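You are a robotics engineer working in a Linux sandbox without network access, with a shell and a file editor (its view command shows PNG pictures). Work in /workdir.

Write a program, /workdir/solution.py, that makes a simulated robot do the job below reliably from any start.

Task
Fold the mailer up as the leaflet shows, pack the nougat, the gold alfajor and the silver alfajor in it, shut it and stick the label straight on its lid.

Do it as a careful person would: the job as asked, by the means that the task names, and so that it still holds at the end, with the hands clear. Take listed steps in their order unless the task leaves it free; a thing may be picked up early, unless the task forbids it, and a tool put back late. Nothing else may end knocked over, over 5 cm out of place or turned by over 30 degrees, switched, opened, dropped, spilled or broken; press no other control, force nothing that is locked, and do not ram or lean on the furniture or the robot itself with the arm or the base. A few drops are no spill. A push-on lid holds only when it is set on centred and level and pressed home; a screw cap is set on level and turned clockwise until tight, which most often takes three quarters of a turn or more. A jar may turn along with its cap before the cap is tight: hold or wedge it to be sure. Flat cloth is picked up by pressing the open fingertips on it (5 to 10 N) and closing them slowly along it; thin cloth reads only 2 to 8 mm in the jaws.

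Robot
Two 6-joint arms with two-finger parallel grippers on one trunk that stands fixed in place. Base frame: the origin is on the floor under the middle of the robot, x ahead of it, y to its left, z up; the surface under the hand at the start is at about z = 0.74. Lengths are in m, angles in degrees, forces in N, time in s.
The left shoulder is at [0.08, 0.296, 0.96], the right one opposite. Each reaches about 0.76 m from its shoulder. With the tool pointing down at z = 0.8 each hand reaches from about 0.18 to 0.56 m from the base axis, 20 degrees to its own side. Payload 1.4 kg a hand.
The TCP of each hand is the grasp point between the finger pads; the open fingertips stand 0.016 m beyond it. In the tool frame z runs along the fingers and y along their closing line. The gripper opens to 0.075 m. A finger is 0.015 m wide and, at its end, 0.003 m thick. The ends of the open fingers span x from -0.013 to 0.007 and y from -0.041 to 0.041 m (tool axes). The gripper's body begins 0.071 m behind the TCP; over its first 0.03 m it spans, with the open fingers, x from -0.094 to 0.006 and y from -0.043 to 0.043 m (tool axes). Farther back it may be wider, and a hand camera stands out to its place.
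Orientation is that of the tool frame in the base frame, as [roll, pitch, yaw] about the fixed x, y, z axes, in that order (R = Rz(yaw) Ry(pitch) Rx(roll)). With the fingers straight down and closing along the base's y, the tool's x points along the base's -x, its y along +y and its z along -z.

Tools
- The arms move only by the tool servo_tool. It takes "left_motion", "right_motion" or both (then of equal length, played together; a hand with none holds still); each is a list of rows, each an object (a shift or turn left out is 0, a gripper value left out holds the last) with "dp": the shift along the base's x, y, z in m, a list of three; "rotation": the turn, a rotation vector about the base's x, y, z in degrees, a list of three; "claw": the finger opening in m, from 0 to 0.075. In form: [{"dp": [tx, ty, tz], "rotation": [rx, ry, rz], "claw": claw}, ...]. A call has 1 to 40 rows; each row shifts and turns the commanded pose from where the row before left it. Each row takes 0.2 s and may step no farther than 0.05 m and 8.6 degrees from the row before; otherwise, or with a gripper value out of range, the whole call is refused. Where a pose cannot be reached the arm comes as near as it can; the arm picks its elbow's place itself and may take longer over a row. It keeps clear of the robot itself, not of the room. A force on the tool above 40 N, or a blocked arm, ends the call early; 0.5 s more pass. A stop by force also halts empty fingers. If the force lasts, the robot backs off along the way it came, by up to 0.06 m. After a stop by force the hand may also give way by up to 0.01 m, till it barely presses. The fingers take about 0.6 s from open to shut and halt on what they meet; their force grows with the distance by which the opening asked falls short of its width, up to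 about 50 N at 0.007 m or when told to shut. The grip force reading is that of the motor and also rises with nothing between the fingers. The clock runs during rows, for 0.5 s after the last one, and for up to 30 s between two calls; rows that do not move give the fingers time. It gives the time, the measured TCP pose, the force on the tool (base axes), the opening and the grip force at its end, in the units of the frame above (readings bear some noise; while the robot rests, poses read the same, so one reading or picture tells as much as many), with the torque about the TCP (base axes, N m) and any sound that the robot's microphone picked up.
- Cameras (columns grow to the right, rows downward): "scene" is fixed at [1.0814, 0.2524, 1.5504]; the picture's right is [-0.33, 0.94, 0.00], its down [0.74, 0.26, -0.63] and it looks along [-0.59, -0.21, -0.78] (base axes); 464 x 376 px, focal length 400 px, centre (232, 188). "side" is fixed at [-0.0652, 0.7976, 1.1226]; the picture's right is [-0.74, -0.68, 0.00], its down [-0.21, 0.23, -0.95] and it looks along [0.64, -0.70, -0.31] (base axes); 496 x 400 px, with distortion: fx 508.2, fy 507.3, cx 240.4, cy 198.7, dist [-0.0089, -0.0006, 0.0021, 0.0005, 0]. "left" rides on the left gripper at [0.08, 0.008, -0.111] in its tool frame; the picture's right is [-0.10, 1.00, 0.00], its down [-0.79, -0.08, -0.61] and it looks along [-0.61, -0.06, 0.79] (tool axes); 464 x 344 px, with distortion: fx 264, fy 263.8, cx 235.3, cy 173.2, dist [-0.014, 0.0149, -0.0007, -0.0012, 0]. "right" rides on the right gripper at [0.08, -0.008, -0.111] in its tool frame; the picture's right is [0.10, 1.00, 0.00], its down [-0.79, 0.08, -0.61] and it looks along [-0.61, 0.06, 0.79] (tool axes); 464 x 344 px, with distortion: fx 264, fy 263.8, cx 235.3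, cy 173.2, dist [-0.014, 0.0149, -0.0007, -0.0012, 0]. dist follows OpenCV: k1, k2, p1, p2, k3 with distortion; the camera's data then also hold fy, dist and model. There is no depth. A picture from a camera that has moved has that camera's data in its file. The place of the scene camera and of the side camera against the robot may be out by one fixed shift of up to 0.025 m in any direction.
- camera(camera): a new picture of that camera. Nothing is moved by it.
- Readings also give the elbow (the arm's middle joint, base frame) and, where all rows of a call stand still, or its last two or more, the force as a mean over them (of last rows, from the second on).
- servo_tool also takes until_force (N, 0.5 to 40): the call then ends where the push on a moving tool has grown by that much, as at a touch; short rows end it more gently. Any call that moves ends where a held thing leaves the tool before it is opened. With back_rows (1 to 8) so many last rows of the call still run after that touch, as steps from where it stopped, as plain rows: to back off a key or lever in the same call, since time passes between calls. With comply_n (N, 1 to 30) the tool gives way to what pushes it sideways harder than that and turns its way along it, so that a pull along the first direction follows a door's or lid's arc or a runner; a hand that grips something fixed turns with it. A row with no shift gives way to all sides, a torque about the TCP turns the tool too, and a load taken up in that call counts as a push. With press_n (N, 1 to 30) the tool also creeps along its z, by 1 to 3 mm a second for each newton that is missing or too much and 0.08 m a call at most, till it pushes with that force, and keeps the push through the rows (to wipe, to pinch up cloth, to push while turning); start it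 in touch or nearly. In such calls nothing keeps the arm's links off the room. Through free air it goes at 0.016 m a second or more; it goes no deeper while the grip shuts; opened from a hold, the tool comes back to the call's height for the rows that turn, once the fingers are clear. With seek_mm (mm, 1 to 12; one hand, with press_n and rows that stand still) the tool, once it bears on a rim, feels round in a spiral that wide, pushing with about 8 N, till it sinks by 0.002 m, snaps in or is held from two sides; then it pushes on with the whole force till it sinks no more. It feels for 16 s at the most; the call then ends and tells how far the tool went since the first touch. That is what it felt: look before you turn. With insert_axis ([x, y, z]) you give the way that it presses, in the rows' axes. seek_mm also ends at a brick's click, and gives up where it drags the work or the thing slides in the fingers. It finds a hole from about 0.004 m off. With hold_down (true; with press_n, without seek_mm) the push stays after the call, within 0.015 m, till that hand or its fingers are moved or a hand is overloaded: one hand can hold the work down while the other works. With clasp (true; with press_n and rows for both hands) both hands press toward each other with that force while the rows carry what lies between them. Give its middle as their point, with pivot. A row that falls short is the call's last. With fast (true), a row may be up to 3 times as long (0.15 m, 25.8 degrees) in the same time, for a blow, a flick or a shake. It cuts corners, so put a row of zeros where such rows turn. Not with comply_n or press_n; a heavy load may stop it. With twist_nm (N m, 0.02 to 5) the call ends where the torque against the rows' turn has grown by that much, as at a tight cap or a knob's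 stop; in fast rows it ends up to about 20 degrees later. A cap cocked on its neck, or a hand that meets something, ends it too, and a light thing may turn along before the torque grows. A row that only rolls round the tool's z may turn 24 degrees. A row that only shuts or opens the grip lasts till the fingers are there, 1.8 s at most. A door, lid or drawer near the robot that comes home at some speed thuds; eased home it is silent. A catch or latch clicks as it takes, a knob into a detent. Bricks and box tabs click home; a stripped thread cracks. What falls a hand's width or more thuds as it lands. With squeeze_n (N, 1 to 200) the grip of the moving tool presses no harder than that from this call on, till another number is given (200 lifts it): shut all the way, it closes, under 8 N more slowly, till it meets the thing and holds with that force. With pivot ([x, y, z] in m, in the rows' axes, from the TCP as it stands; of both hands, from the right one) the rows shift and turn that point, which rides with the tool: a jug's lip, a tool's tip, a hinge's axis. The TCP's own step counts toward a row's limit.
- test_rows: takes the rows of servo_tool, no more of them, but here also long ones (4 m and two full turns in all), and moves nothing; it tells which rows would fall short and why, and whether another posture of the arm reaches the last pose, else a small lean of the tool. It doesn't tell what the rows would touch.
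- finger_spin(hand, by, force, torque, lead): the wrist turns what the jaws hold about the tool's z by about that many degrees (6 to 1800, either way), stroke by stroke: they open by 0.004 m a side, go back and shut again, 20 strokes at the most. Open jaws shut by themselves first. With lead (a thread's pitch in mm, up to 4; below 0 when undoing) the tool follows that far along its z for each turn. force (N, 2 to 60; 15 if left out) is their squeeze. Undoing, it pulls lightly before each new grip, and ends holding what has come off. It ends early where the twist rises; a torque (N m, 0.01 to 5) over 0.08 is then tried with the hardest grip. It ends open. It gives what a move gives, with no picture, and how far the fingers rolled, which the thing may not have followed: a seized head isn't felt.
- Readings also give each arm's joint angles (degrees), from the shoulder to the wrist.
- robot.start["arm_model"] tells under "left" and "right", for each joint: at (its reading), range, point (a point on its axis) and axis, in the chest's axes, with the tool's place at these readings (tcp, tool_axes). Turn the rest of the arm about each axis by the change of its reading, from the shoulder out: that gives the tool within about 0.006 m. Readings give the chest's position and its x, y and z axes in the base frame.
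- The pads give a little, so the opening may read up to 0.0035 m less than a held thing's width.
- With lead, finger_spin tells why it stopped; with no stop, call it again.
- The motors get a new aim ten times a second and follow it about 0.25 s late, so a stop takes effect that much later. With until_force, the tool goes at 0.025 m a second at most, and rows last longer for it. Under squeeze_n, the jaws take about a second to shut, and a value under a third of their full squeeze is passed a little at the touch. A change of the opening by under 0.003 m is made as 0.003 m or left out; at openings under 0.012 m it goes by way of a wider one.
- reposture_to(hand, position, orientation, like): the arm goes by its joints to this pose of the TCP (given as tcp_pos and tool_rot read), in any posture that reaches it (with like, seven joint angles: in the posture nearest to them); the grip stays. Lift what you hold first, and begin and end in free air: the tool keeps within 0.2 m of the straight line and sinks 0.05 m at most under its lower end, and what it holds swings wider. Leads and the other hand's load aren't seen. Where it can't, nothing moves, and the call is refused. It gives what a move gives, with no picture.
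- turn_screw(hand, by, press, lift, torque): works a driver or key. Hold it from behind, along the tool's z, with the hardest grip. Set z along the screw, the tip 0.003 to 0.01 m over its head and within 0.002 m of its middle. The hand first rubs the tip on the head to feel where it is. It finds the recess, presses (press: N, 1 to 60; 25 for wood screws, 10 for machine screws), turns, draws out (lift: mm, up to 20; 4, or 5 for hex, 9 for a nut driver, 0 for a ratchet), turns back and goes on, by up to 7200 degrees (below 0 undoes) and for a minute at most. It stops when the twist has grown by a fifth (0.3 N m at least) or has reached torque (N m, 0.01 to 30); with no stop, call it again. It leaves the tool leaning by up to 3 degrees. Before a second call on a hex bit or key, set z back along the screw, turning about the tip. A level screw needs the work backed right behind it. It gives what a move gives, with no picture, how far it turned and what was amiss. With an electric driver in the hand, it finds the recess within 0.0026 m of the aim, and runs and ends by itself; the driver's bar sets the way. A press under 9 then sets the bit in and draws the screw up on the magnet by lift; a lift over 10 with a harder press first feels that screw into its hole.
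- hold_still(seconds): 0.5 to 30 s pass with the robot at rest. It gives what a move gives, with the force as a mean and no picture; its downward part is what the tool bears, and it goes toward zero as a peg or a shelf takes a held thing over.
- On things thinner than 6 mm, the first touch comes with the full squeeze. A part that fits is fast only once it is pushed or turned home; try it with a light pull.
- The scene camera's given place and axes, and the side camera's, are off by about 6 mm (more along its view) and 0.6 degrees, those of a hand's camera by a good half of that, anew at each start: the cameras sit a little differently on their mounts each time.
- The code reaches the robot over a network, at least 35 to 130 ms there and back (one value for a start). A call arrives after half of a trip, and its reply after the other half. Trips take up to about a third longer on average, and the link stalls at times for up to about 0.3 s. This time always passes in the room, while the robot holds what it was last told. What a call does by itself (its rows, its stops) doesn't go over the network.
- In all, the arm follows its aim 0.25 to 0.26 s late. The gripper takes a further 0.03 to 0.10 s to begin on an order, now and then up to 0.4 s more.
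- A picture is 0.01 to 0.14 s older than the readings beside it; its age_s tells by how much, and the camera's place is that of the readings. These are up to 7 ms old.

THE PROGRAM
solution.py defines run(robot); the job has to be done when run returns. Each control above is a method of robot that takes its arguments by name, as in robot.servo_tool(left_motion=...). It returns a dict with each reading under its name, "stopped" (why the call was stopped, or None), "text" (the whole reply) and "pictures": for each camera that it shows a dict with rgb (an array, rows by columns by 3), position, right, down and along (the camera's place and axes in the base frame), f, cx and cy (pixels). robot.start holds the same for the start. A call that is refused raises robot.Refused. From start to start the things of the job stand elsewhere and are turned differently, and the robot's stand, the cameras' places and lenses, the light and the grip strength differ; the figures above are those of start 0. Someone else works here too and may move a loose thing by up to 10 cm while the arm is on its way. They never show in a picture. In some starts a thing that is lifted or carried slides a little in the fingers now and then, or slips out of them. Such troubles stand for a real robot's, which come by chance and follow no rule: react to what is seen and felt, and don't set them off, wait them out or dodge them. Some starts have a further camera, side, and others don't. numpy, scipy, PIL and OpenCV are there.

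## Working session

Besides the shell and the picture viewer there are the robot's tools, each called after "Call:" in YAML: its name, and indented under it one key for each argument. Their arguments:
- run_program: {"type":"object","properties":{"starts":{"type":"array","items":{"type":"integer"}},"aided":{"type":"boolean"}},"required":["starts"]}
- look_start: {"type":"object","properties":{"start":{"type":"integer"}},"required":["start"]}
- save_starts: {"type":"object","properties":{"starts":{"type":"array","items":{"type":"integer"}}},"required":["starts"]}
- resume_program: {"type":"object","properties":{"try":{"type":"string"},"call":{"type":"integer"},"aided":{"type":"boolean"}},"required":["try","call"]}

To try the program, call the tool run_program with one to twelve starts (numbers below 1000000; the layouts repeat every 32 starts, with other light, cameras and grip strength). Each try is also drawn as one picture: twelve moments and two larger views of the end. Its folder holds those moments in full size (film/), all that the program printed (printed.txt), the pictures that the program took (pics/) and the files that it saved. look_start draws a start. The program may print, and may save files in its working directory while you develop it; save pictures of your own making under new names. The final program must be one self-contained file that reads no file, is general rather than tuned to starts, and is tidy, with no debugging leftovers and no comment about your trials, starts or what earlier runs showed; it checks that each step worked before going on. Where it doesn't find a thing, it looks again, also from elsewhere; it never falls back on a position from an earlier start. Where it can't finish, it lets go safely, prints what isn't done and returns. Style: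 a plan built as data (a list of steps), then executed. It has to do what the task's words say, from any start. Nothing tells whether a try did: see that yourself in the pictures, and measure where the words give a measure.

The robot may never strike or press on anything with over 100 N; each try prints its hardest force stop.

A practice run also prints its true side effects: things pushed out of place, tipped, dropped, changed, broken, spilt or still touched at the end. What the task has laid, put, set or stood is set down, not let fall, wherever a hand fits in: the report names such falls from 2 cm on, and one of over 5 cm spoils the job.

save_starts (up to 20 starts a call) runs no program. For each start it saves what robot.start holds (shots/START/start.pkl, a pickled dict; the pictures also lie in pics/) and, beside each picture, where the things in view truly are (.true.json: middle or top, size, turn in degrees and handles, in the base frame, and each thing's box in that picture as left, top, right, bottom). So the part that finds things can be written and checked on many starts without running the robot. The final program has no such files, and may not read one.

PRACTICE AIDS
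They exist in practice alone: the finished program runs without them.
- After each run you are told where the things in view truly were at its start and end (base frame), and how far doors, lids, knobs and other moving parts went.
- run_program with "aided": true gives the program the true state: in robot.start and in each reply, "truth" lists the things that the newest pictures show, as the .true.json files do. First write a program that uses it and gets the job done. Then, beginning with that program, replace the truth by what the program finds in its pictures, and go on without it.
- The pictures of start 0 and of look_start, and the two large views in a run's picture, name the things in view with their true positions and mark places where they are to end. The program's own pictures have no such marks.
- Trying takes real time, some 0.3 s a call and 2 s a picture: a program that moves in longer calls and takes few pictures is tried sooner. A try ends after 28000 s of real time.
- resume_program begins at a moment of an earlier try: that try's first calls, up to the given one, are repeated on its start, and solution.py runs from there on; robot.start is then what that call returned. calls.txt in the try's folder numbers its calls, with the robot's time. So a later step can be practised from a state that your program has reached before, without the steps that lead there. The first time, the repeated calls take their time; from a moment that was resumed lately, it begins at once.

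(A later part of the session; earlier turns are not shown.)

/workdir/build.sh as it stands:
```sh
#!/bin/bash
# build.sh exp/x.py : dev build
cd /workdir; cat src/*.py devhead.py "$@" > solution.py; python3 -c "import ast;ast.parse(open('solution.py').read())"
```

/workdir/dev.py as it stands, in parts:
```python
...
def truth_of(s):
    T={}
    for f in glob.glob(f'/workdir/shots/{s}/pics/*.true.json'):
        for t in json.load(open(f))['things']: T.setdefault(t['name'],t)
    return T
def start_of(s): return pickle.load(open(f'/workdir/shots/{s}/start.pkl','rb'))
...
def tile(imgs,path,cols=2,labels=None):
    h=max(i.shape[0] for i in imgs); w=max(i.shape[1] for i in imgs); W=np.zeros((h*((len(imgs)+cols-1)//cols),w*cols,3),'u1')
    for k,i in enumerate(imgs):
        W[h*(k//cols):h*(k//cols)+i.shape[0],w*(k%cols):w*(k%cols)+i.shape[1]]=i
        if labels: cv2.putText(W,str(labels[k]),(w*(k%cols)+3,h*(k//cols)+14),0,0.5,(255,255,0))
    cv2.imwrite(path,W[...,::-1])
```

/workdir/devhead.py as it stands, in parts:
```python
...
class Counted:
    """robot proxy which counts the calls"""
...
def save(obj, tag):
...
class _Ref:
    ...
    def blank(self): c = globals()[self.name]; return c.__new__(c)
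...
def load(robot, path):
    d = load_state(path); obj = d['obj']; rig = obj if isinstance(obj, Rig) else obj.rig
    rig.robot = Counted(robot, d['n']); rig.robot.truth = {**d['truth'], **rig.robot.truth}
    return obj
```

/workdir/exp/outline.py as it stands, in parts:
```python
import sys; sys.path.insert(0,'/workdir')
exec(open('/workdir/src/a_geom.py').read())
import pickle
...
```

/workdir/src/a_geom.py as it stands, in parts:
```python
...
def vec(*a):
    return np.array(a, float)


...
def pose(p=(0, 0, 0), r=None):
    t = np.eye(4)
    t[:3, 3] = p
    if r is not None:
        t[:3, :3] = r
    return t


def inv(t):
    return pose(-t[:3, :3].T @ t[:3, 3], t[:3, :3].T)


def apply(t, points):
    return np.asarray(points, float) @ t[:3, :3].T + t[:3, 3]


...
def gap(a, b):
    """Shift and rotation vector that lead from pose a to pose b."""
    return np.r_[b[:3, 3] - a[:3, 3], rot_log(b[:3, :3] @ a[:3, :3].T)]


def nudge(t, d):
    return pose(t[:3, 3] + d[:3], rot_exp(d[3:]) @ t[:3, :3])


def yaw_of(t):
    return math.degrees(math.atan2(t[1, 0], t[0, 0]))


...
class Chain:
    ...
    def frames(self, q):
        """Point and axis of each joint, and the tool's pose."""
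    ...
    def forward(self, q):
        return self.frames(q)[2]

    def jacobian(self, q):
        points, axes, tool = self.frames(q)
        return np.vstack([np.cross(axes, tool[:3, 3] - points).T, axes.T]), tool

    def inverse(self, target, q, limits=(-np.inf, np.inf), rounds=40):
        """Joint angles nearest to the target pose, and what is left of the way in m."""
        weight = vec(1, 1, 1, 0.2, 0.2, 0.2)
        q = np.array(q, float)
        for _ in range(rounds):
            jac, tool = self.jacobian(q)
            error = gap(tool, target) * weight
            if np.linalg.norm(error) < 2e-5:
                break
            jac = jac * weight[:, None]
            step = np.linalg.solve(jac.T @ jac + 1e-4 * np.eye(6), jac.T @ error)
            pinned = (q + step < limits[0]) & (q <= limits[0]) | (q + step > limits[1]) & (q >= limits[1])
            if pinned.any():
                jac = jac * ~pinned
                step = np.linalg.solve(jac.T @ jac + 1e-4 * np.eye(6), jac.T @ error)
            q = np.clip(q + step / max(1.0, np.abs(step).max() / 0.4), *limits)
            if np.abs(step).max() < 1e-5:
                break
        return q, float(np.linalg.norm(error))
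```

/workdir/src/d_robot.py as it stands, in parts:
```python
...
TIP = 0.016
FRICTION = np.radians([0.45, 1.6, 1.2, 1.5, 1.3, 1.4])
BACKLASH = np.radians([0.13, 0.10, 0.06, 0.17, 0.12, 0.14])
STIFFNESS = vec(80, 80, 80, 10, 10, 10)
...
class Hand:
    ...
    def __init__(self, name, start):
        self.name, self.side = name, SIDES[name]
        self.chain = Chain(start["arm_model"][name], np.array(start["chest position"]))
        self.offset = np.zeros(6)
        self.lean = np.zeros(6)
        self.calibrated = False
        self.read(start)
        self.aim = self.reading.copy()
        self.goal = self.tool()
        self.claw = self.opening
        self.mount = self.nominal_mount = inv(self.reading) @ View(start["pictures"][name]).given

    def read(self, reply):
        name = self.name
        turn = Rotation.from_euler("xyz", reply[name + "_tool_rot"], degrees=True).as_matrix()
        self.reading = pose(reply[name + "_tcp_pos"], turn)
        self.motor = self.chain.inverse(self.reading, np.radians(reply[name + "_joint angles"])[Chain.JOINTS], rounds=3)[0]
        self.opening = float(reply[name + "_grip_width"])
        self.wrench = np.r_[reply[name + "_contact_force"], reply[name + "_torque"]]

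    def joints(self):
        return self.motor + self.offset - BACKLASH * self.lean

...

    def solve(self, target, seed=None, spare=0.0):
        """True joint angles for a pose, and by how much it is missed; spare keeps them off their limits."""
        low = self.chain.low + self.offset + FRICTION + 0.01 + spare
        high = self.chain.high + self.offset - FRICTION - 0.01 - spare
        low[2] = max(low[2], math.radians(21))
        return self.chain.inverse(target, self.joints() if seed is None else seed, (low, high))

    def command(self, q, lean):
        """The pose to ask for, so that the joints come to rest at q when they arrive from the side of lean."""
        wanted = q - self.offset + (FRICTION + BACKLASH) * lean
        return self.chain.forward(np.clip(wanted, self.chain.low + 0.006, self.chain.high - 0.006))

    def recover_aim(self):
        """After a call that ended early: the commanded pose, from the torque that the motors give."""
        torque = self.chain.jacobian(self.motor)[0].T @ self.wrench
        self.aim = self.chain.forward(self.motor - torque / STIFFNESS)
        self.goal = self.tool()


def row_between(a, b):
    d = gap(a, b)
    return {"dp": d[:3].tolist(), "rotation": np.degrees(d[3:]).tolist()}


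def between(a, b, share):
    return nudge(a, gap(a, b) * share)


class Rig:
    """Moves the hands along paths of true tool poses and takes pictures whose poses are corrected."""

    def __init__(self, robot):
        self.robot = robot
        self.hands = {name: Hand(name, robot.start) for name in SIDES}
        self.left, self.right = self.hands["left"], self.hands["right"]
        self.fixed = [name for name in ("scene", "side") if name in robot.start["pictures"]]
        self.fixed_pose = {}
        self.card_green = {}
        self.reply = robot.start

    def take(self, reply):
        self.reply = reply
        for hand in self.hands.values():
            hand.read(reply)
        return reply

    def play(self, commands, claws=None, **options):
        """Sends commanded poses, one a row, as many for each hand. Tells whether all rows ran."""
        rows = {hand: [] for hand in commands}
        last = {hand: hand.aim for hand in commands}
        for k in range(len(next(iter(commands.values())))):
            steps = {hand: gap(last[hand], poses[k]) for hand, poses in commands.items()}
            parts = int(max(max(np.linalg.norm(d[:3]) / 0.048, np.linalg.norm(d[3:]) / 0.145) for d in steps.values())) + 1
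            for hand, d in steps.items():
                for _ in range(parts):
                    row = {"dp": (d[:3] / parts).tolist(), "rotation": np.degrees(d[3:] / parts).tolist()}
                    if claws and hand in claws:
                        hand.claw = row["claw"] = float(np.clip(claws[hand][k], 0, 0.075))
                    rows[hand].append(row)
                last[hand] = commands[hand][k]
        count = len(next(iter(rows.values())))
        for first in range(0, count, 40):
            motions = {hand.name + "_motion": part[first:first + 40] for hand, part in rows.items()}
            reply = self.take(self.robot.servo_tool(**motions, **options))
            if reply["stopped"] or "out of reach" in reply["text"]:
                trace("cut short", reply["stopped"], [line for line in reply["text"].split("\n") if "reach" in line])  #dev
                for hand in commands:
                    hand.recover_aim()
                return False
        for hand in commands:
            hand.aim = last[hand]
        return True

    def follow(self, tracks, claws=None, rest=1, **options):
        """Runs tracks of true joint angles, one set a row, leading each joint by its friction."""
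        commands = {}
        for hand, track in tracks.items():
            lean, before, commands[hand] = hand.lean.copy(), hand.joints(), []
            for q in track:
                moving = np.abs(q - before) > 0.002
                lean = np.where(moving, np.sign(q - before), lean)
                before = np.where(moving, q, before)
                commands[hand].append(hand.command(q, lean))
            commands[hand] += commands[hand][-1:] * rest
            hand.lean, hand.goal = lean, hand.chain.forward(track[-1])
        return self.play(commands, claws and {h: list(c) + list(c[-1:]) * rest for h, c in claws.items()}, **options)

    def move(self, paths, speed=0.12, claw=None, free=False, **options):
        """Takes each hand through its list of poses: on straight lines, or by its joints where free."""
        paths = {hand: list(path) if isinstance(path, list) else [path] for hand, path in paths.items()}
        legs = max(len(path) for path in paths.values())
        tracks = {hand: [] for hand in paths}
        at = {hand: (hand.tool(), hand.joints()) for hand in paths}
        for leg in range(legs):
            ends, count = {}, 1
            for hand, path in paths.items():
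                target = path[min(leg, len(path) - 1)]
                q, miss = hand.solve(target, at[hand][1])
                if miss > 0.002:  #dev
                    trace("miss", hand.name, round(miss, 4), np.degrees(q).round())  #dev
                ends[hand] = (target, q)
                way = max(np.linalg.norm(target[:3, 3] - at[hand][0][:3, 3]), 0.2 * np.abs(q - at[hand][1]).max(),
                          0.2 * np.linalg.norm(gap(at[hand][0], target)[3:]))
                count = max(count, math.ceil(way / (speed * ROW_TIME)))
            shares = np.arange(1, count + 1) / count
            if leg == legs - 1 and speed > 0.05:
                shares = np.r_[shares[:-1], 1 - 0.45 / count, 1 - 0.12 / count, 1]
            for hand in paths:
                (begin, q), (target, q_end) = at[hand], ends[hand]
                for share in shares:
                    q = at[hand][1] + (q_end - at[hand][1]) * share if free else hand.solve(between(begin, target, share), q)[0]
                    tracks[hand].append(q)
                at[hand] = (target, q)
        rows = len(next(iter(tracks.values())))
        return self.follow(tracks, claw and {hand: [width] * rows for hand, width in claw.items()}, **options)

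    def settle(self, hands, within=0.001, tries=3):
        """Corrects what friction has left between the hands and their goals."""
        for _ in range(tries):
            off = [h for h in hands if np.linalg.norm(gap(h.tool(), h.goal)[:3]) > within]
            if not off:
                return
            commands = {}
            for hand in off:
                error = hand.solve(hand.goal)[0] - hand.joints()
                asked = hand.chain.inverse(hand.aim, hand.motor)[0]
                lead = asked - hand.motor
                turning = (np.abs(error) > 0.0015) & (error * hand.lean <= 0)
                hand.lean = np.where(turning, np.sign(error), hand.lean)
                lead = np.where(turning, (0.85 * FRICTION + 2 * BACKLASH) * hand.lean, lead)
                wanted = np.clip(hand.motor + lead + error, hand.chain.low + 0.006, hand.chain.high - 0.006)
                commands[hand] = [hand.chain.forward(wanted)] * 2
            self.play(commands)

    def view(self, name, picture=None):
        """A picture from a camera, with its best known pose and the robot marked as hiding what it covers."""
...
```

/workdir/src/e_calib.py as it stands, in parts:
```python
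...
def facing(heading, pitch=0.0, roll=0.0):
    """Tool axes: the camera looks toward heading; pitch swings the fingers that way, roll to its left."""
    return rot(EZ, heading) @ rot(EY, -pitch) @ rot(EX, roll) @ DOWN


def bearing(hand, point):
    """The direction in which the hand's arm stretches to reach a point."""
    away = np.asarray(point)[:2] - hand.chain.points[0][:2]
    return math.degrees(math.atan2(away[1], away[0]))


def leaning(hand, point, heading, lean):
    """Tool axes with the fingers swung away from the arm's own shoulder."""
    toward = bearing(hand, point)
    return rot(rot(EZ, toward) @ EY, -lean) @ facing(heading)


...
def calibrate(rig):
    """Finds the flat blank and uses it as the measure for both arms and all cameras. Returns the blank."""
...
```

```bash
cd /workdir && python3 exp/ident_a.py; echo; python3 - <<'E'
exec(open('/workdir/dev.py').read())
T=truth_of(14)
for k,t in T.items(): print(k,{a:b for a,b in t.items() if a in('centre','now','size','yaw')})
print(start_of(14)['arm_model']['left'])
E
ls v | head -50
```

```text
left 0 err mm med/max 3.9 [7.4 7.5 8.7]
left 1 err mm med/max 5.7 [ 8.7  9.8 11.4]
left 2 err mm med/max 4.0 [7.3 7.5 8.9]
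left 3 err mm med/max 2.1 [4.8 5.5 6.7]
  j1 tau=[-58.63   0.11   0.  ] sd 0.48 | k0 fr 0.40 [0.42 0.   0.14 0.  ] sd 0.11 k1 fr 0.47 [0.4  0.   0.13 0.  ] sd 0.12 g 0.0 0.0
  j2 tau=[-2.11  0.07  0.08] sd 1.13 | k0 fr 1.60 [ 0.09  0.15 -0.39  0.02] sd 0.15 k1 fr 1.58 [ 0.51  0.1  -0.31  0.02] sd 0.23 g 4.5 13.0
  j3 tau=[-114.2    -0.51   -0.14] sd 1.20 | k0 fr 1.44 [-0.92  0.4  -0.84  0.06] sd 0.31 k1 fr 0.66 [ 0.37  0.14  0.86 -0.28] sd 0.37 g 4.2 6.0
  j4 tau=[25.16 -0.22  0.41] sd 1.67 | k0 fr 0.96 [ 1.01 -0.03  0.3  -0.03] sd 0.32 k1 fr 1.22 [ 1.09  0.15  0.27 -0.02] sd 0.32 g 0.2 1.3
  j5 tau=[-2.56  0.1   0.24] sd 0.30 | k0 fr 1.04 [ 0.92  0.41  0.16 -0.74] sd 0.14 k1 fr 1.05 [0.95 0.42 0.16 0.66] sd 0.13 g -0.2 0.2
  j6 tau=[-7.75  0.02  3.02] sd 0.24 | k0 fr 0.99 [ 0.94 -0.03  0.19 -0.24] sd 0.18 k1 fr 0.87 [ 0.81  0.01  0.18 -0.2 ] sd 0.15 g -0.0 0.0
right 0 err mm med/max 5.1 [10.4 13.  22.1]
right 1 err mm med/max 5.1 [10.7 16.3 38.3]
right 2 err mm med/max 2.3 [ 7.3  7.8 35.7]
right 3 err mm med/max 2.5 [11.1 33.  36.9]
  j1 tau=[-74.34   0.07   0.  ] sd 0.65 | k0 fr 0.36 [ 0.41  0.   -0.01  0.  ] sd 0.20 k1 fr 0.34 [ 0.38  0.   -0.04  0.  ] sd 0.43 g 0.0 0.0
  j2 tau=[-12.27   0.84  -0.01] sd 1.79 | k0 fr 1.96 [ 0.25  0.15 -0.01 -0.01] sd 0.30 k1 fr 2.02 [ 0.41  0.14 -1.45  0.13] sd 0.37 g 9.1 14.2
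  j3 tau=[-82.48  -1.6    0.14] sd 1.95 | k0 fr 1.21 [ 0.6   0.1   1.14 -0.33] sd 0.35 k1 fr 1.40 [ 0.5   0.12  3.66 -0.81] sd 0.77 g 4.7 6.4
  j4 tau=[10.72 -0.23  0.9 ] sd 2.12 | k0 fr 1.34 [ 1.56 -0.05  0.06  0.1 ] sd 0.64 k1 fr 1.63 [ 1.72 -0.09  0.21 -0.03] sd 0.84 g 0.2 1.6
  j5 tau=[-9.48 -0.08 -0.88] sd 0.41 | k0 fr 0.89 [ 0.86 -0.85  0.1  -0.39] sd 0.50 k1 fr 0.84 [0.8  2.39 0.15 1.65] sd 0.81 g -0.2 0.2
  j6 tau=[-7.71  0.02  5.6 ] sd 0.26 | k0 fr 1.00 [ 0.98 -0.04 -0.1   0.09] sd 0.17 k1 fr 0.92 [ 0.96 -0.06 -0.06  0.94] sd 0.40 g -0.0 0.0
l (152, 155) [ 0.3  0.9 -0.8] [-0.  -0.   0.1] ; l (179, 212) [ 0.4  1.2 -0.2] [0.  0.1 0. ] ; l (162, 172) [-0.5  2.2 -1.8] [-0.2  0.1  0.3] ; l (124, 143) [-0.5  1.5 -0.6] [ 0.2  0.2 -0. ] ; l (81, 91) [-1.6  1.8 -1.7] [ 0.1  0.4 -0.1] ; l (201, 204) [-1.   1.6 -0.5] [-0.1  0.1  0.1] ; l (179, 197) [0.5 1.2 0.1] [-0.   0.5  0.2] ; l (139, 153) [-0.9  3.3 -1.8] [ 0.1  0.4 -0.2] ; l (219, 246) [ 0.2  2.3 -0.9] [0.1 0.5 0.1] ; l (122, 141) [-1.9  3.6 -1.5] [-0.2  0.6  0.1] ; r (213, 232) [ 1.1 -0.1  0.4] [-0.2  0.2  0.2] ; r (152, 182) [-0.7  3.   5.7] [ 0.4 -0.2 -0.2] ; r (122, 124) [-2.2 -2.3 -1.2] [-0.1  0.5  0.5] ; r (194, 220) [ 2.  -0.3  0.8] [0.  0.3 0.6] ; r (117, 119) [-1.5 -0.5 -1.2] [-0.2  0.1  0.3] ; r (161, 187) [-1.2  2.2  4.6] [ 0.1 -0.1  0.9] ; r (179, 197) [-1.3  0.9  1.3] [0.  0.5 0.2] ; r (75, 88) [-0.3 -2.9 -3. ] [-0.3  0.4 -0.3] ; r (181, 197) [1.2 2.4 3. ] [0.3 0.1 0.4] ; r (189, 208) [-0.8  2.4  0.8] [0.3 0.1 0.1] ; 
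mailer {'centre': [0.456, 0.097, 0.741], 'size': [0.166, 0.108, 0.003], 'yaw': -85.0}
nougat {'centre': [0.643, 0.29, 0.748], 'size': [0.085, 0.04, 0.016], 'yaw': -30.0}
mailer inside {'size': [0.122, 0.081], 'yaw': -85.0}
gold alfajor {'centre': [0.465, -0.243, 0.749], 'size': [0.055, 0.055, 0.018], 'yaw': -52.0}
silver alfajor {'centre': [0.514, -0.333, 0.749], 'size': [0.055, 0.055, 0.018], 'yaw': 104.0}
label {'centre': [0.549, -0.16, 0.815], 'size': [0.055, 0.085, 0.0], 'yaw': -93.0}
mailer front wall {'centre': [0.366, 0.089, 0.741], 'now': -0.0}
mailer left front ear {'centre': [0.358, 0.193, 0.741], 'now': -0.0}
mailer right inner wall {'centre': [0.473, -0.102, 0.741], 'now': 0.0}
mailer left outer wall {'centre': [0.445, 0.216, 0.741], 'now': -0.0}
mailer right front ear {'centre': [0.376, -0.015, 0.741], 'now': -0.0}
mailer right wall top {'centre': [0.469, -0.063, 0.741], 'now': 0.0}
mailer left wall top {'centre': [0.442, 0.256, 0.741], 'now': 0.0}
mailer right outer wall {'centre': [0.466, -0.023, 0.741], 'now': -0.0}
mailer left inner wall {'centre': [0.439, 0.295, 0.741], 'now': 0.0}
label feeder {'centre': [0.59, -0.163, 0.777], 'size': [0.12, 0.118, 0.075], 'yaw': -93.0}
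{'at': [30.39, 14.14, 0.0, 94.55, 70.8, 89.32, 29.46], 'range': [[-148.0, 173.0], [-88.0, 118.0], [0.0, 0.0], [2.0, 175.0], [-88.0, 88.0], [2.0, 178.0], [-118.0, 118.0]], 'point': [[0.06, 0.3, -0.0409], [0.0772, 0.2899, 0.0], [0.0772, 0.2899, 0.0], [0.1329, 0.2572, 0.256], [0.3497, 0.1301, 0.2343], [0.3843, 0.1098, 0.1606], [0.3503, 0.1292, 0.125]], 'axis': [[0.0, 0.0, -1.0], [0.506, 0.8626, 0.0], [0.0, 0.0, 0.0], [0.506, 0.8626, 0.0], [0.506, 0.8626, 0.0], [0.8625, -0.5059, 0.0087], [-0.0015, 0.0147, 0.9999]], 'slides': [False, False, False, False, False, False, False], 'tcp': [0.3065, 0.128, -0.0061], 'tool_axes': [[-0.9999, 0.0163, -0.0017], [0.0163, 0.9998, -0.0147], [0.0015, -0.0147, -0.9999]]}
a.png
b.png
c.png
cal.png
d.png
g.png
m0.png
m1.png
rect.npy
```

```bash
cd /workdir && python3 - <<'E'
import re
s=open('src/a_geom.py').read()
s=s.replace('''    def inverse(self, target, q''','''    def load(self, q):
        """The torque of the arm's own weight about each joint, in N m."""
        points, axes, tool = self.frames(q)
        centres = [(points[1] + points[2]) / 2, (points[2] + points[3]) / 2, points[4], points[5], apply(tool, (-0.04, 0, -0.1))]
        weights = 9.81 * vec(1.47, 0.98, 0.47, 0.4, 0.7)
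        torque = np.zeros(6)
        for j in range(1, 6):
            arm = weights[j - 1:] @ (centres[j - 1:] - points[j])
            torque[j] = arm[0] * axes[j, 1] - arm[1] * axes[j, 0]
        return torque

    def inverse(self, target, q''')
open('src/a_geom.py','w').write(s)
s=open('src/d_robot.py').read()
s=s.replace('''FRICTION = np.radians([0.45, 1.6, 1.2, 1.5, 1.3, 1.4])
''','''FRICTION = np.radians([0.41, 0.32, 0.48, 1.0, 0.92, 0.93])
FRICTION_PER_LOAD = np.radians([0, 0.14, 0.13, 0.14, 0, 0])
SCATTER = np.radians([0.12, 0.2, 0.3, 0.3, 0.15, 0.15])
''')
s=s.replace('''        self.calibrated = False
        self.read(start)''','''        self.habit = np.tile([1.0, 0.0], (6, 1))
        self.habit_doubt = np.tile(np.diag([0.15, math.radians(0.25)]) ** 2, (6, 1, 1))
        self.calibrated = False
        self.read(start)''')
a=s.index('    def solve(self'); b=s.index('def row_between')
s=s[:a]+'''    def solve(self, target, seed=None, spare=0.0):
        """True joint angles for a pose, and by how much it is missed; spare keeps them off their limits."""
        low = self.chain.low + self.offset + 0.035 + spare
        high = self.chain.high + self.offset - 0.035 - spare
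        low[2] = max(low[2], math.radians(21))
        return self.chain.inverse(target, self.joints() if seed is None else seed, (low, high))

    def band(self, q):
        return FRICTION + FRICTION_PER_LOAD * np.abs(self.chain.load(q))

    def lead(self, q, lean):
        """How far a command has to be ahead of the motors to keep them going that way."""
        return self.habit[:, 0] * self.band(q) * lean + self.habit[:, 1]

    def asked(self):
        return self.chain.inverse(self.aim, self.motor)[0]

    def learn(self, moved):
        """Adapts the friction's size and bias to how far the joints trail after a move through free air."""
        miss = self.asked() - self.motor - self.lead(self.motor, self.lean)
        for j, band in enumerate(self.band(self.motor)):
            if moved[j] and abs(miss[j]) < 0.02:
                slope = vec(band * self.lean[j], 1)
                spread = self.habit_doubt[j] @ slope
                gain = spread / (slope @ spread + SCATTER[j] ** 2)
                self.habit[j] += gain * miss[j]
                self.habit_doubt[j] -= 0.9 * np.outer(gain, spread)

    def command(self, q, lean, force=None):
        """The pose to ask for, so that the joints rest at q when they come from the side of lean and exert the force."""
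        wanted = q - self.offset + BACKLASH * lean + self.lead(q, lean)
        if force is not None:
            wanted = wanted + self.chain.jacobian(q)[0][:3].T @ force / STIFFNESS
        return self.chain.forward(np.clip(wanted, self.chain.low + 0.006, self.chain.high - 0.006))

    def push(self):
        """The force that the tool exerts, as far as the joints' lag shows it while they move."""
        torque = STIFFNESS * (self.asked() - self.motor - self.lead(self.motor, self.lean))
        weight = 1 / (STIFFNESS * SCATTER)
        return np.linalg.lstsq(self.chain.jacobian(self.motor)[0][:3].T * weight[:, None], torque * weight, rcond=None)[0]


'''+s[s.index('def between(a, b'):]
s=s.replace('''                for hand in commands:
                    hand.recover_aim()
                return False''','''                for hand in commands:
                    self.anchor(hand)
                return False''')
s=s.replace('''    def follow(self, tracks, claws=None, rest=1, **options):''','''    def anchor(self, hand):
        """Commands the pose where the hand is, after a call that ended at an unknown point of its rows."""
        hand.aim, hand.goal = hand.reading.copy(), hand.tool()
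        turn = Rotation.from_matrix(hand.aim[:3, :3]).as_euler("xyz", degrees=True)
        self.take(self.robot.reposture_to(hand=hand.name, position=hand.aim[:3, 3].tolist(), orientation=turn.tolist()))

    def follow(self, tracks, claws=None, rest=1, force=None, **options):''')
s=s.replace("commands[hand].append(hand.command(q, lean))","commands[hand].append(hand.command(q, lean, force and force.get(hand)))")
s=s.replace('''        return self.follow(tracks, claw and {hand: [width] * rows for hand, width in claw.items()}, **options)
''','''        before = {hand: hand.joints() for hand in paths}
        done = self.follow(tracks, claw and {hand: [width] * rows for hand, width in claw.items()}, **options)
        if done and free:
            for hand in paths:
                hand.learn(np.abs(tracks[hand][-1] - tracks[hand][-min(rows, 6)]) > 0.03)
        return done
''').replace("        before = {hand: hand.joints() for hand in paths}\n","")
a=s.index('                asked = hand.chain.inverse(hand.aim, hand.motor)[0]'); b=s.index('                commands[hand] = [hand.chain.forward(wanted)] * 2')
s=s[:a]+'''                wrong = np.abs(error) > 0.0015
                turning = wrong & (error * hand.lean <= 0)
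                hand.lean = np.where(turning, np.sign(error), hand.lean)
                lead, needed = hand.asked() - hand.motor, hand.lead(hand.motor, hand.lean)
                lead = np.where(turning, needed + 2 * BACKLASH * hand.lean, np.where(wrong, (lead + needed) / 2, lead))
                wanted = np.clip(hand.motor + lead + error * wrong, hand.chain.low + 0.006, hand.chain.high - 0.006)
'''+s[b:]
open('src/d_robot.py','w').write(s)
E
cat > exp/cal.py <<'E'
def run(robot):
    rig=Rig(Counted(robot)); blank=calibrate(rig); rig.mailer=blank; save(rig,'cal')
    m=[t for t in robot.start['truth'] if t['name']=='mailer'][0]
    print(blank.frame[:3,3],yaw_of(blank.frame),m['centre'],m['yaw']+90)
    for h in rig.hands.values(): print(h.habit[:,0],np.degrees(h.habit[:,1]))
    print('truth in servo reply', len(rig.reply.get('truth',[])))
    h=rig.left
    for k in range(2):
        rig.anchor(h); print(gap(h.goal,h.tool()))
        T=nudge(h.tool(),vec(0.05,-0.03,-0.04,0,0,0)*(1-2*k)); rig.move({h:T},0.1); print(gap(T,h.tool())*1000,h.push())
        for i in range(3): rig.settle([h],0.0005,1); print('  ',gap(T,h.tool())*1000)
E
./build.sh exp/cal.py
```

```text
(no output)
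```

Call:
run_program:
  starts: [14,3,8,21]
  aided: true

```text
start 14: the program ran to its end; ended at 61 s after 35 calls; force stops 0; side effects: none; picture: runs/007_start14/film.png
truly, at the start (base frame, m): mailer middle [0.456, 0.097, 0.741], turned -85.0 degrees; nougat middle [0.643, 0.29, 0.748], turned -30.0 degrees; mailer inside top [0.46, 0.097, 0.743], turned -85.0 degrees; gold alfajor middle [0.465, -0.243, 0.749], turned -52.0 degrees; silver alfajor middle [0.514, -0.333, 0.749], turned 104.0 degrees; label middle [0.549, -0.16, 0.815], turned -93.0 degrees; mailer front wall middle [0.366, 0.089, 0.741], turned to -0.0 degrees (shut 90.0, open 0.0); mailer left front ear middle [0.358, 0.193, 0.741], turned to -0.0 degrees (shut 90.0, open 0.0); mailer right inner wall middle [0.473, -0.102, 0.741], turned to 0.0 degrees (shut 90.0, open 0.0); mailer left outer wall middle [0.445, 0.216, 0.741], turned to -0.0 degrees (shut 90.0, open 0.0); mailer right front ear middle [0.376, -0.015, 0.741], turned to -0.0 degrees (shut 90.0, open 0.0); mailer right wall top middle [0.469, -0.063, 0.741], turned to 0.0 degrees (shut 90.0, open 0.0); mailer left wall top middle [0.442, 0.256, 0.741], turned to 0.0 degrees (shut 90.0, open 0.0); mailer right outer wall middle [0.466, -0.023, 0.741], turned to -0.0 degrees (shut 90.0, open 0.0); mailer left inner wall middle [0.439, 0.295, 0.741], turned to 0.0 degrees (shut 90.0, open 0.0); label feeder middle [0.59, -0.163, 0.777], turned -93.0 degrees
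truly, at the end (base frame, m): mailer middle [0.456, 0.097, 0.741], turned -85.0 degrees; nougat middle [0.643, 0.29, 0.748], turned -30.0 degrees; mailer inside top [0.46, 0.097, 0.743], turned -85.0 degrees; gold alfajor middle [0.465, -0.243, 0.749], turned -52.0 degrees; silver alfajor middle [0.514, -0.333, 0.749], turned 104.0 degrees; label middle [0.549, -0.16, 0.815], turned -93.0 degrees; mailer left inner wall middle [0.439, 0.295, 0.741], turned to 0.0 degrees (shut 90.0, open 0.0); mailer left front ear middle [0.358, 0.193, 0.741], turned to -0.0 degrees (shut 90.0, open 0.0); mailer left wall top middle [0.442, 0.256, 0.741], turned to 0.0 degrees (shut 90.0, open 0.0); mailer left outer wall middle [0.445, 0.216, 0.741], turned to -0.0 degrees (shut 90.0, open 0.0); mailer front wall middle [0.366, 0.089, 0.741], turned to -0.0 degrees (shut 90.0, open 0.0); mailer left back ear middle [0.535, 0.208, 0.741], turned to 0.0 degrees (shut 90.0, open 0.0); steel spout middle [0.341, -0.675, 0.764], turned -90.0 degrees; soda charger middle [0.45, -0.655, 0.78], turned -90.0 degrees; mailer right inner wall middle [0.473, -0.102, 0.741], turned to 0.0 degrees (shut 90.0, open 0.0); white filler sleeve middle [0.45, -0.71, 0.779], turned -90.0 degrees
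truly, parts that move: mailer front wall turns from 90 (shut) to 0 (open) degrees: -0 at the start, -0 to -0 on the way, -0 at the end; mailer left front ear turns from 90 (shut) to 0 (open) degrees: -0 at the start, -0 to -0 on the way, -0 at the end; mailer right inner wall turns from 90 (shut) to 0 (open) degrees: 0 at the start, 0 to 0 on the way, 0 at the end; mailer left outer wall turns from 90 (shut) to 0 (open) degrees: -0 at the start, -0 to -0 on the way, -0 at the end; mailer right front ear turns from 90 (shut) to 0 (open) degrees: -0 at the start, -0 to -0 on the way, -0 at the end; mailer right wall top turns from 90 (shut) to 0 (open) degrees: 0 at the start, 0 to 0 on the way, 0 at the end; mailer left wall top turns from 90 (shut) to 0 (open) degrees: 0 at the start, 0 to 0 on the way, 0 at the end; mailer right outer wall turns from 90 (shut) to 0 (open) degrees: -0 at the start, -0 to -0 on the way, -0 at the end
left [(254, 267)]
left [(257, 279)]
left [(251, 268)]
left [(244, 260)]
left [(153, 183)]
right [(256, 268)]
right [(190, 217)]
right [(216, 244)]
right [(239, 253)]
right [(147, 188)]
calibration 0.83 [-2.  -0.9  1.6  1.3 -1.8 -1.8] [ 0.4 -0.2  1.  -0.6 -1.8  3.4] [-0.0032  0.0061  0.0001  0.0202]
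scene [(201, 234)]
side [(287, 372)]
== saved cal call 25 sim 49 real 74
[0.4486 0.1077 0.7415] 6.451790037311479 [0.456, 0.097, 0.741] 5.0
[0.9279 0.949  0.9305 0.9284 0.9887 0.9157] [ 0.0557 -0.3115 -0.0469  0.0203  0.034   0.1179]
[0.7643 1.0614 1.088  1.2031 0.9806 0.9167] [ 0.1006 -0.2199 -0.2636 -0.021   0.0972  0.0485]
truth in servo reply 16
[-0.0002 -0.      0.0002 -0.002  -0.0016 -0.0003]
[ 0.6078 -0.7471 -0.0281  2.0526 -1.8407  2.7833] [-0.0666 -0.0176 -0.0069]
   [ 0.6691  0.0569  0.1893  1.1374 -1.5514  1.0378]
   [-0.761  -0.1439  0.375   0.7031  3.5209  0.6227]
   [-1.6189  0.1057 -0.7938  1.1999  5.707   0.9984]
[ 0.0001 -0.0001  0.0002  0.      0.      0.    ]
[-1.8827 -1.3732 -0.9032 -1.4853  2.4484 -2.8604] [ 0.0818  0.1315 -0.5501]
   [-0.6739 -1.1472  1.3557  0.585  -4.6577 -4.2154]
   [ 0.099  -1.1518  1.3413 -1.2338 -0.6404 -4.1918]
   [ 0.9408 -0.5372  1.0874 -0.6776 -2.6597 -2.4439]

start 3: the program ran to its end; ended at 61 s after 35 calls; force stops 0; side effects: none; picture: runs/007_start3/film.png
truly, at the start (base frame, m): mailer middle [0.443, 0.083, 0.741], turned -103.0 degrees; nougat middle [0.612, 0.225, 0.748], turned 1.0 degrees; mailer inside top [0.447, 0.083, 0.743], turned -103.0 degrees; gold alfajor middle [0.45, -0.239, 0.749], turned -171.0 degrees; silver alfajor middle [0.558, -0.463, 0.749], turned 23.0 degrees; label middle [0.574, -0.336, 0.815], turned -83.0 degrees; mailer right inner wall middle [0.396, -0.11, 0.741], turned to 0.0 degrees (shut 90.0, open 0.0); mailer right wall top middle [0.406, -0.072, 0.741], turned to 0.0 degrees (shut 90.0, open 0.0); mailer right outer wall middle [0.415, -0.033, 0.741], turned to -0.0 degrees (shut 90.0, open 0.0); mailer right front ear middle [0.332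, 0.003, 0.741], turned to -0.0 degrees (shut 90.0, open 0.0); mailer left front ear middle [0.38, 0.205, 0.741], turned to -0.0 degrees (shut 90.0, open 0.0); mailer right back ear middle [0.505, -0.038, 0.741], turned to 0.0 degrees (shut 90.0, open 0.0); mailer left inner wall middle [0.489, 0.277, 0.741], turned to 0.0 degrees (shut 90.0, open 0.0); mailer left wall top middle [0.48, 0.239, 0.741], turned to 0.0 degrees (shut 90.0, open 0.0); label feeder middle [0.614, -0.331, 0.777], turned -83.0 degrees; mailer left outer wall middle [0.471, 0.2, 0.741], turned to -0.0 degrees (shut 90.0, open 0.0)
truly, at the end (base frame, m): mailer middle [0.443, 0.083, 0.741], turned -103.0 degrees; nougat middle [0.612, 0.225, 0.748], turned 1.0 degrees; mailer inside top [0.447, 0.083, 0.743], turned -103.0 degrees; gold alfajor middle [0.45, -0.239, 0.749], turned -171.0 degrees; silver alfajor middle [0.558, -0.463, 0.749], turned 23.0 degrees; label middle [0.574, -0.336, 0.815], turned -83.0 degrees; mailer left front ear middle [0.38, 0.205, 0.741], turned to -0.0 degrees (shut 90.0, open 0.0); mailer left inner wall middle [0.489, 0.277, 0.741], turned to 0.0 degrees (shut 90.0, open 0.0); mailer left wall top middle [0.48, 0.239, 0.741], turned to 0.0 degrees (shut 90.0, open 0.0); mailer left outer wall middle [0.471, 0.2, 0.741], turned to -0.0 degrees (shut 90.0, open 0.0); mailer front wall middle [0.355, 0.104, 0.741], turned to -0.0 degrees (shut 90.0, open 0.0); mailer right inner wall middle [0.396, -0.11, 0.741], turned to 0.0 degrees (shut 90.0, open 0.0); mailer right wall top middle [0.406, -0.072, 0.741], turned to 0.0 degrees (shut 90.0, open 0.0); label feeder middle [0.614, -0.331, 0.777], turned -83.0 degrees; mailer left back ear middle [0.553,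 0.164, 0.741], turned to 0.0 degrees (shut 90.0, open 0.0); mailer right front ear middle [0.332, 0.003, 0.741], turned to -0.0 degrees (shut 90.0, open 0.0)
truly, parts that move: mailer right inner wall turns from 90 (shut) to 0 (open) degrees: 0 at the start, 0 to 0 on the way, 0 at the end; mailer right wall top turns from 90 (shut) to 0 (open) degrees: 0 at the start, 0 to 0 on the way, 0 at the end; mailer right outer wall turns from 90 (shut) to 0 (open) degrees: -0 at the start, -0 to -0 on the way, -0 at the end; mailer right front ear turns from 90 (shut) to 0 (open) degrees: -0 at the start, -0 to -0 on the way, -0 at the end; mailer left front ear turns from 90 (shut) to 0 (open) degrees: -0 at the start, -0 to -0 on the way, -0 at the end; mailer right back ear turns from 90 (shut) to 0 (open) degrees: 0 at the start, 0 to 0 on the way, 0 at the end; mailer left inner wall turns from 90 (shut) to 0 (open) degrees: 0 at the start, 0 to 0 on the way, 0 at the end; mailer left wall top turns from 90 (shut) to 0 (open) degrees: 0 at the start, 0 to 0 on the way, 0 at the end
left [(220, 258)]
left [(250, 263)]
left [(240, 250)]
left [(224, 250)]
left [(149, 184)]
right [(248, 256)]
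right [(194, 198)]
right [(170, 189)]
right [(217, 252)]
right [(190, 211)]
calibration 1.04 [-1.3 -0.5  1.7  2.7  0.1 -1.4] [ 1.2  0.4 -0.1  1.5  0.5  2.7] [-0.0142  0.0046  0.0002  0.0096]
scene [(408, 430)]
side [(360, 381)]
== saved cal call 25 sim 49 real 72
[0.4298 0.093  0.7415] -12.569430920122386 [0.443, 0.083, 0.741] -13.0
[1.0497 1.0912 1.1144 1.2497 1.0322 1.0902] [-0.0736 -0.3736 -0.047  -0.0872 -0.0973  0.0024]
[0.9052 0.9934 0.98   1.0513 1.0734 0.8683] [-0.0754 -0.2835 -0.0749  0.008  -0.2218 -0.1202]
truth in servo reply 16
[-0.0002  0.0007  0.0001  0.0019  0.0014  0.0003]
[-4.8249 -0.3416 -3.9287 -4.9801  9.5424  2.7083] [-0.1666  0.1461  0.6314]
   [-1.0721 -0.9384 -1.0598  1.3433 -2.1535  0.7783]
   [ 0.3547 -0.2451  0.3428 -0.0751 -2.8655 -4.0475]
   [ 0.3059 -0.4605  0.9538 -3.5133 -2.2394  0.5098]
[ 0.0001 -0.0001  0.0004  0.0013 -0.002  -0.0031]
[ 1.2644  0.8086  2.749  -2.595  -9.9352  1.0445] [ 0.1542  0.2298 -1.5164]
   [-1.2402 -0.601  -0.4452 -5.0453 -1.7787  4.5714]
   [ 2.35    0.8288  1.0316  2.0363 -4.8005 -3.9543]
   [-1.5386  0.3782 -0.6834  1.5276  3.5924 -3.2387]

start 8: the program ran to its end; ended at 63 s after 35 calls; force stops 0; side effects: none; picture: runs/007_start8/film.png
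truly, at the start (base frame, m): mailer middle [0.458, 0.077, 0.741], turned -70.0 degrees; nougat middle [0.787, 0.314, 0.748], turned -1.0 degrees; mailer inside top [0.462, 0.079, 0.743], turned -70.0 degrees; gold alfajor middle [0.354, -0.145, 0.749], turned -60.0 degrees; silver alfajor middle [0.351, -0.232, 0.749], turned 104.0 degrees; label middle [0.519, -0.279, 0.815], turned -121.0 degrees; mailer right front ear middle [0.41, -0.051, 0.741], turned to -0.0 degrees (shut 90.0, open 0.0); mailer right inner wall middle [0.527, -0.109, 0.741], turned to 0.0 degrees (shut 90.0, open 0.0); mailer right wall top middle [0.513, -0.073, 0.741], turned to 0.0 degrees (shut 90.0, open 0.0); mailer right outer wall middle [0.499, -0.035, 0.741], turned to -0.0 degrees (shut 90.0, open 0.0); label feeder middle [0.553, -0.3, 0.777], turned -121.0 degrees; mailer front wall middle [0.373, 0.046, 0.741], turned to -0.0 degrees (shut 90.0, open 0.0); mailer left inner wall middle [0.389, 0.264, 0.741], turned to 0.0 degrees (shut 90.0, open 0.0); mailer right back ear middle [0.577, 0.011, 0.741], turned to 0.0 degrees (shut 90.0, open 0.0); mailer left wall top middle [0.403, 0.227, 0.741], turned to 0.0 degrees (shut 90.0, open 0.0); mailer left front ear middle [0.338, 0.144, 0.741], turned to -0.0 degrees (shut 90.0, open 0.0)
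truly, at the end (base frame, m): mailer middle [0.458, 0.077, 0.741], turned -70.0 degrees; nougat middle [0.787, 0.314, 0.748], turned -1.0 degrees; mailer inside top [0.462, 0.079, 0.743], turned -70.0 degrees; gold alfajor middle [0.354, -0.145, 0.749], turned -60.0 degrees; silver alfajor middle [0.351, -0.232, 0.749], turned 104.0 degrees; label middle [0.519, -0.279, 0.815], turned -121.0 degrees; mailer left inner wall middle [0.389, 0.264, 0.741], turned to 0.0 degrees (shut 90.0, open 0.0); mailer left wall top middle [0.403, 0.227, 0.741], turned to 0.0 degrees (shut 90.0, open 0.0); mailer left front ear middle [0.338, 0.144, 0.741], turned to -0.0 degrees (shut 90.0, open 0.0); mailer left outer wall middle [0.417, 0.19, 0.741], turned to -0.0 degrees (shut 90.0, open 0.0); label feeder middle [0.553, -0.3, 0.777], turned -121.0 degrees; mailer left back ear middle [0.506, 0.206, 0.741], turned to 0.0 degrees (shut 90.0, open 0.0); steel spout middle [0.341, -0.675, 0.764], turned -90.0 degrees; soda charger middle [0.45, -0.655, 0.78], turned -90.0 degrees; mailer front wall middle [0.373, 0.046, 0.741], turned to -0.0 degrees (shut 90.0, open 0.0); mailer right front ear middle [0.41, -0.051, 0.741], turned to -0.0 degrees (shut 90.0, open 0.0)
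truly, parts that move: mailer right front ear turns from 90 (shut) to 0 (open) degrees: -0 at the start, -0 to -0 on the way, -0 at the end; mailer right inner wall turns from 90 (shut) to 0 (open) degrees: 0 at the start, 0 to 0 on the way, 0 at the end; mailer right wall top turns from 90 (shut) to 0 (open) degrees: 0 at the start, 0 to 0 on the way, 0 at the end; mailer right outer wall turns from 90 (shut) to 0 (open) degrees: -0 at the start, -0 to -0 on the way, -0 at the end; mailer front wall turns from 90 (shut) to 0 (open) degrees: -0 at the start, -0 to -0 on the way, -0 at the end; mailer left inner wall turns from 90 (shut) to 0 (open) degrees: 0 at the start, 0 to 0 on the way, 0 at the end; mailer right back ear turns from 90 (shut) to 0 (open) degrees: 0 at the start, 0 to 0 on the way, 0 at the end; mailer left wall top turns from 90 (shut) to 0 (open) degrees: 0 at the start, 0 to 0 on the way, 0 at the end
left [(253, 261)]
left [(209, 257)]
left [(235, 248)]
left [(236, 249)]
left [(171, 176)]
right [(248, 265)]
right [(239, 248)]
right [(221, 244)]
right [(234, 252)]
right [(205, 256)]
calibration 0.83 [ 1.1 -0.7  1.  -1.9  1.6  1. ] [-0.8  0.2  0.   0.7 -1.2 -2.1] [ 0.0048  0.0013 -0.0002 -0.0118]
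scene [(366, 420)]
side [(362, 410)]
== saved cal call 25 sim 50 real 73
[0.4592 0.0753 0.7415] 19.779354415916867 [0.458, 0.077, 0.741] 20.0
[1.1406 0.938  0.974  1.1315 1.015  0.8463] [ 0.0468 -0.3232  0.0192 -0.1848 -0.0453  0.0166]
[1.0447 0.9136 0.7587 0.7769 1.0233 1.1487] [-0.2519 -0.4966 -0.0288 -0.186  -0.0704 -0.065 ]
truth in servo reply 16
[ 0.0002  0.0001  0.      0.0017 -0.0003 -0.0014]
[-2.1634 -0.1253 -0.4173 -2.4299 -3.2558  3.893 ] [-0.0628  0.1014 -1.2239]
   [-1.0421 -0.7613 -2.5217 -1.1631  1.9092 -3.4844]
   [-0.9981 -0.118  -1.6144  0.6162  1.6785 -5.9013]
   [-1.0541 -0.1049 -1.4263 -0.4036  1.4808  2.9189]
[ 0.0003 -0.0006  0.0001 -0.002  -0.0014 -0.0021]
[ 2.1689 -1.5111 -0.2276  2.3197 -9.6385 -3.5923] [-0.375   0.0512 -0.2193]
   [-0.5498 -0.2556  0.3017 -0.3281 -4.9668  0.514 ]
   [-0.1657  0.2606 -0.6111 -0.882   2.3    -1.5418]
   [-0.4732 -0.2632  0.4086  0.0033  1.4015  2.0697]

start 21: the program ran to its end; ended at 59 s after 32 calls; force stops 0; side effects: none; picture: runs/007_start21/film.png
truly, at the start (base frame, m): mailer middle [0.389, 0.141, 0.741], turned -81.0 degrees; nougat middle [0.506, 0.378, 0.748], turned -137.0 degrees; mailer inside top [0.393, 0.141, 0.743], turned -81.0 degrees; gold alfajor middle [0.318, -0.111, 0.749], turned 126.0 degrees; silver alfajor middle [0.412, -0.214, 0.749], turned 103.0 degrees; label middle [0.495, -0.212, 0.815], turned -98.0 degrees; mailer left outer wall middle [0.37, 0.259, 0.741], turned to -0.0 degrees (shut 90.0, open 0.0); mailer left front ear middle [0.285, 0.229, 0.741], turned to -0.0 degrees (shut 90.0, open 0.0); mailer front wall middle [0.3, 0.126, 0.741], turned to -0.0 degrees (shut 90.0, open 0.0); mailer left wall top middle [0.364, 0.299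, 0.741], turned to 0.0 degrees (shut 90.0, open 0.0); mailer left back ear middle [0.461, 0.258, 0.741], turned to 0.0 degrees (shut 90.0, open 0.0); mailer left inner wall middle [0.358, 0.337, 0.741], turned to 0.0 degrees (shut 90.0, open 0.0); mailer right inner wall middle [0.421, -0.056, 0.741], turned to 0.0 degrees (shut 90.0, open 0.0); mailer back wall middle [0.479, 0.155, 0.741], turned to -0.0 degrees (shut 90.0, open 0.0); mailer right front ear middle [0.318, 0.024, 0.741], turned to -0.0 degrees (shut 90.0, open 0.0); mailer right wall top middle [0.415, -0.017, 0.741], turned to 0.0 degrees (shut 90.0, open 0.0)
truly, at the end (base frame, m): mailer middle [0.389, 0.141, 0.741], turned -81.0 degrees; nougat middle [0.506, 0.378, 0.748], turned -137.0 degrees; mailer inside top [0.393, 0.141, 0.743], turned -81.0 degrees; gold alfajor middle [0.318, -0.111, 0.749], turned 126.0 degrees; silver alfajor middle [0.412, -0.214, 0.749], turned 103.0 degrees; label middle [0.495, -0.212, 0.815], turned -98.0 degrees; mailer left inner wall middle [0.358, 0.337, 0.741], turned to 0.0 degrees (shut 90.0, open 0.0); mailer left wall top middle [0.364, 0.299, 0.741], turned to 0.0 degrees (shut 90.0, open 0.0); mailer left front ear middle [0.285, 0.229, 0.741], turned to -0.0 degrees (shut 90.0, open 0.0); mailer left outer wall middle [0.37, 0.259, 0.741], turned to -0.0 degrees (shut 90.0, open 0.0); mailer left back ear middle [0.461, 0.258, 0.741], turned to 0.0 degrees (shut 90.0, open 0.0); mailer front wall middle [0.3, 0.126, 0.741], turned to -0.0 degrees (shut 90.0, open 0.0); steel spout middle [0.291, -0.625, 0.764], turned -90.0 degrees; soda charger middle [0.4, -0.605, 0.78], turned -90.0 degrees; mailer back wall middle [0.479, 0.155, 0.741],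 turned to -0.0 degrees (shut 90.0, open 0.0); label feeder middle [0.536, -0.218, 0.777], turned -98.0 degrees
truly, parts that move: mailer left outer wall turns from 90 (shut) to 0 (open) degrees: -0 at the start, -0 to -0 on the way, -0 at the end; mailer left front ear turns from 90 (shut) to 0 (open) degrees: -0 at the start, -0 to -0 on the way, -0 at the end; mailer front wall turns from 90 (shut) to 0 (open) degrees: -0 at the start, -0 to -0 on the way, -0 at the end; mailer left wall top turns from 90 (shut) to 0 (open) degrees: 0 at the start, 0 to 0 on the way, 0 at the end; mailer left back ear turns from 90 (shut) to 0 (open) degrees: 0 at the start, 0 to 0 on the way, 0 at the end; mailer left inner wall turns from 90 (shut) to 0 (open) degrees: 0 at the start, 0 to 0 on the way, 0 at the end; mailer right inner wall turns from 90 (shut) to 0 (open) degrees: 0 at the start, 0 to 0 on the way, 0 at the end; mailer back wall turns from 90 (shut) to 0 (open) degrees: -0 at the start, -0 to -0 on the way, -0 at the end
left [(242, 259)]
left [(237, 266)]
left [(251, 265)]
left [(244, 260)]
left [(118, 131)]
right [(237, 250)]
right [(210, 237)]
right [(185, 199)]
right [(221, 246)]
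right [(182, 219)]
calibration 0.92 [-0.7 -0.7  0.8 -1.2  1.4  2.4] [ 1.8  0.4 -1.1 -2.4  1.7 -1.4] [-0.0035  0.0032 -0.0001  0.0186]
scene [(417, 429)]
side [(236, 249)]
== saved cal call 25 sim 49 real 72
[0.3943 0.1476 0.7415] 10.264101177550394 [0.389, 0.141, 0.741] 9.0
[1.107  0.9972 0.9058 1.1477 1.0637 0.836 ] [-0.0788 -0.2563 -0.0896 -0.0629 -0.1923  0.1162]
[1.0014 1.0435 0.955  1.1506 1.046  0.9774] [-0.183  -0.3031 -0.1896  0.0945 -0.1389 -0.1067]
truth in servo reply 16
[-0.      0.0005  0.0001  0.0017 -0.0004  0.0021]
[-1.6298 -0.1414 -0.0359 -2.5615 -0.5639  4.1858] [ 0.0698  0.1217 -0.8615]
   [-0.9551 -0.3894 -1.1532 -2.3381 -0.1132 -2.896 ]
   [ 1.7591 -0.4223  0.9174  2.4182 -7.1996  1.8409]
   [-0.4196  0.4268 -0.911  -7.2261  3.4027  1.2774]
[ 0.0001 -0.0002  0.0001  0.0017 -0.0004 -0.0014]
[ 0.0447 -0.2532 -0.3053 -1.056  -2.0171  4.8266] [-0.0635  0.0809 -0.1805]
   [ 0.0447 -0.2532 -0.3053 -1.056  -2.0171  4.8266]
   [ 0.0447 -0.2532 -0.3053 -1.056  -2.0171  4.8266]
   [ 0.0447 -0.2532 -0.3053 -1.056  -2.0171  4.8266]
```

```bash
ls /workdir/runs
```

```text
003_start0
004_start0
005_start1
006_start14
007_start14
007_start21
007_start3
007_start8
```

```bash
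cd /workdir
cat >> devhead.py <<'E'
def short(n):
    return ''.join({'left':'L','right':'R','front':'f','back':'b','outer':'o','inner':'i','top':'t','ear':'e','wall':'','lid':'lid','wing':'w','tuck':'','flap':'flap','mailer':''}.get(w,w) for w in n.split())
def angles(rig):
    T=rig.robot.fresh; m=T.get('mailer')
    return ' '.join('%s%.0f'%(short(k),t['now']) for k,t in sorted(T.items()) if 'now' in t and abs(t['now'])>=0.5)+(' M%s %.0f'%(m['centre'],m['yaw']+90) if m else '')
def tip_at(point, axes, at=(0, 0, 0.0146)):
    return pose(np.asarray(point) - axes @ np.asarray(at, float), axes)
E
cat > exp/p1.py <<'E'
def run(robot):
    rig=load(robot,'/workdir/runs/007_start14/state_cal.pkl'); M=rig.mailer; L,R=rig.left,rig.right; F=M.frame; yaw=yaw_of(F)
    P=lambda u,v,w=0: apply(F,(u,v,w))
    def log(tag,h,at): print(tag,(apply(inv(F),apply(h.tool(),at))*1000).round(1),h.push().round(1),angles(rig))
    ax=leaning(R,P(0,-0.03),bearing(R,P(0,-0.03)),15)
    w=0.04; at=vec(0,w/2,0.0146); al=facing(yaw,0,-35)
    rig.move({R:tip_at(P(0,-0.03,0.05),ax),L:tip_at(P(0,0.245,0.04),al,at)},0.25,{R:0,L:w},free=True)
    rig.move({R:tip_at(P(0,-0.03,0.006),ax),L:tip_at(P(0,0.245,0.008),al,at)},0.06); rig.settle([L,R])
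    rig.move({R:tip_at(P(0,-0.03,0.0),ax)},0.03,force={R:vec(0,0,-5)}); log('hold',R,(0,0,0.0146))
    rig.move({L:tip_at(P(0,0.245,-0.002),al,at)},0.02,force={L:vec(0,0,-1)}); log('touch',L,at)
    z=apply(inv(F),apply(L.tool(),at))[2]
    for v in (0.238,0.233,0.228,0.222):
        rig.move({L:tip_at(P(0,v,z),al,at)},0.02); log('in %.3f'%v,L,at)
    rig.view('left'); rig.view('side')
    for a in (2,5,10,15,20,30,40,50):
        r=0.222-0.0833
        rig.move({L:tip_at(P(0,0.0833+r*math.cos(math.radians(a)),z+r*math.sin(math.radians(a))),al,at)},0.03); log('arc %d'%a,L,at)
    rig.view('left'); rig.view('side'); rig.view('scene')
    save(rig,'a')
E
./build.sh exp/p1.py
```

```text
(no output)
```

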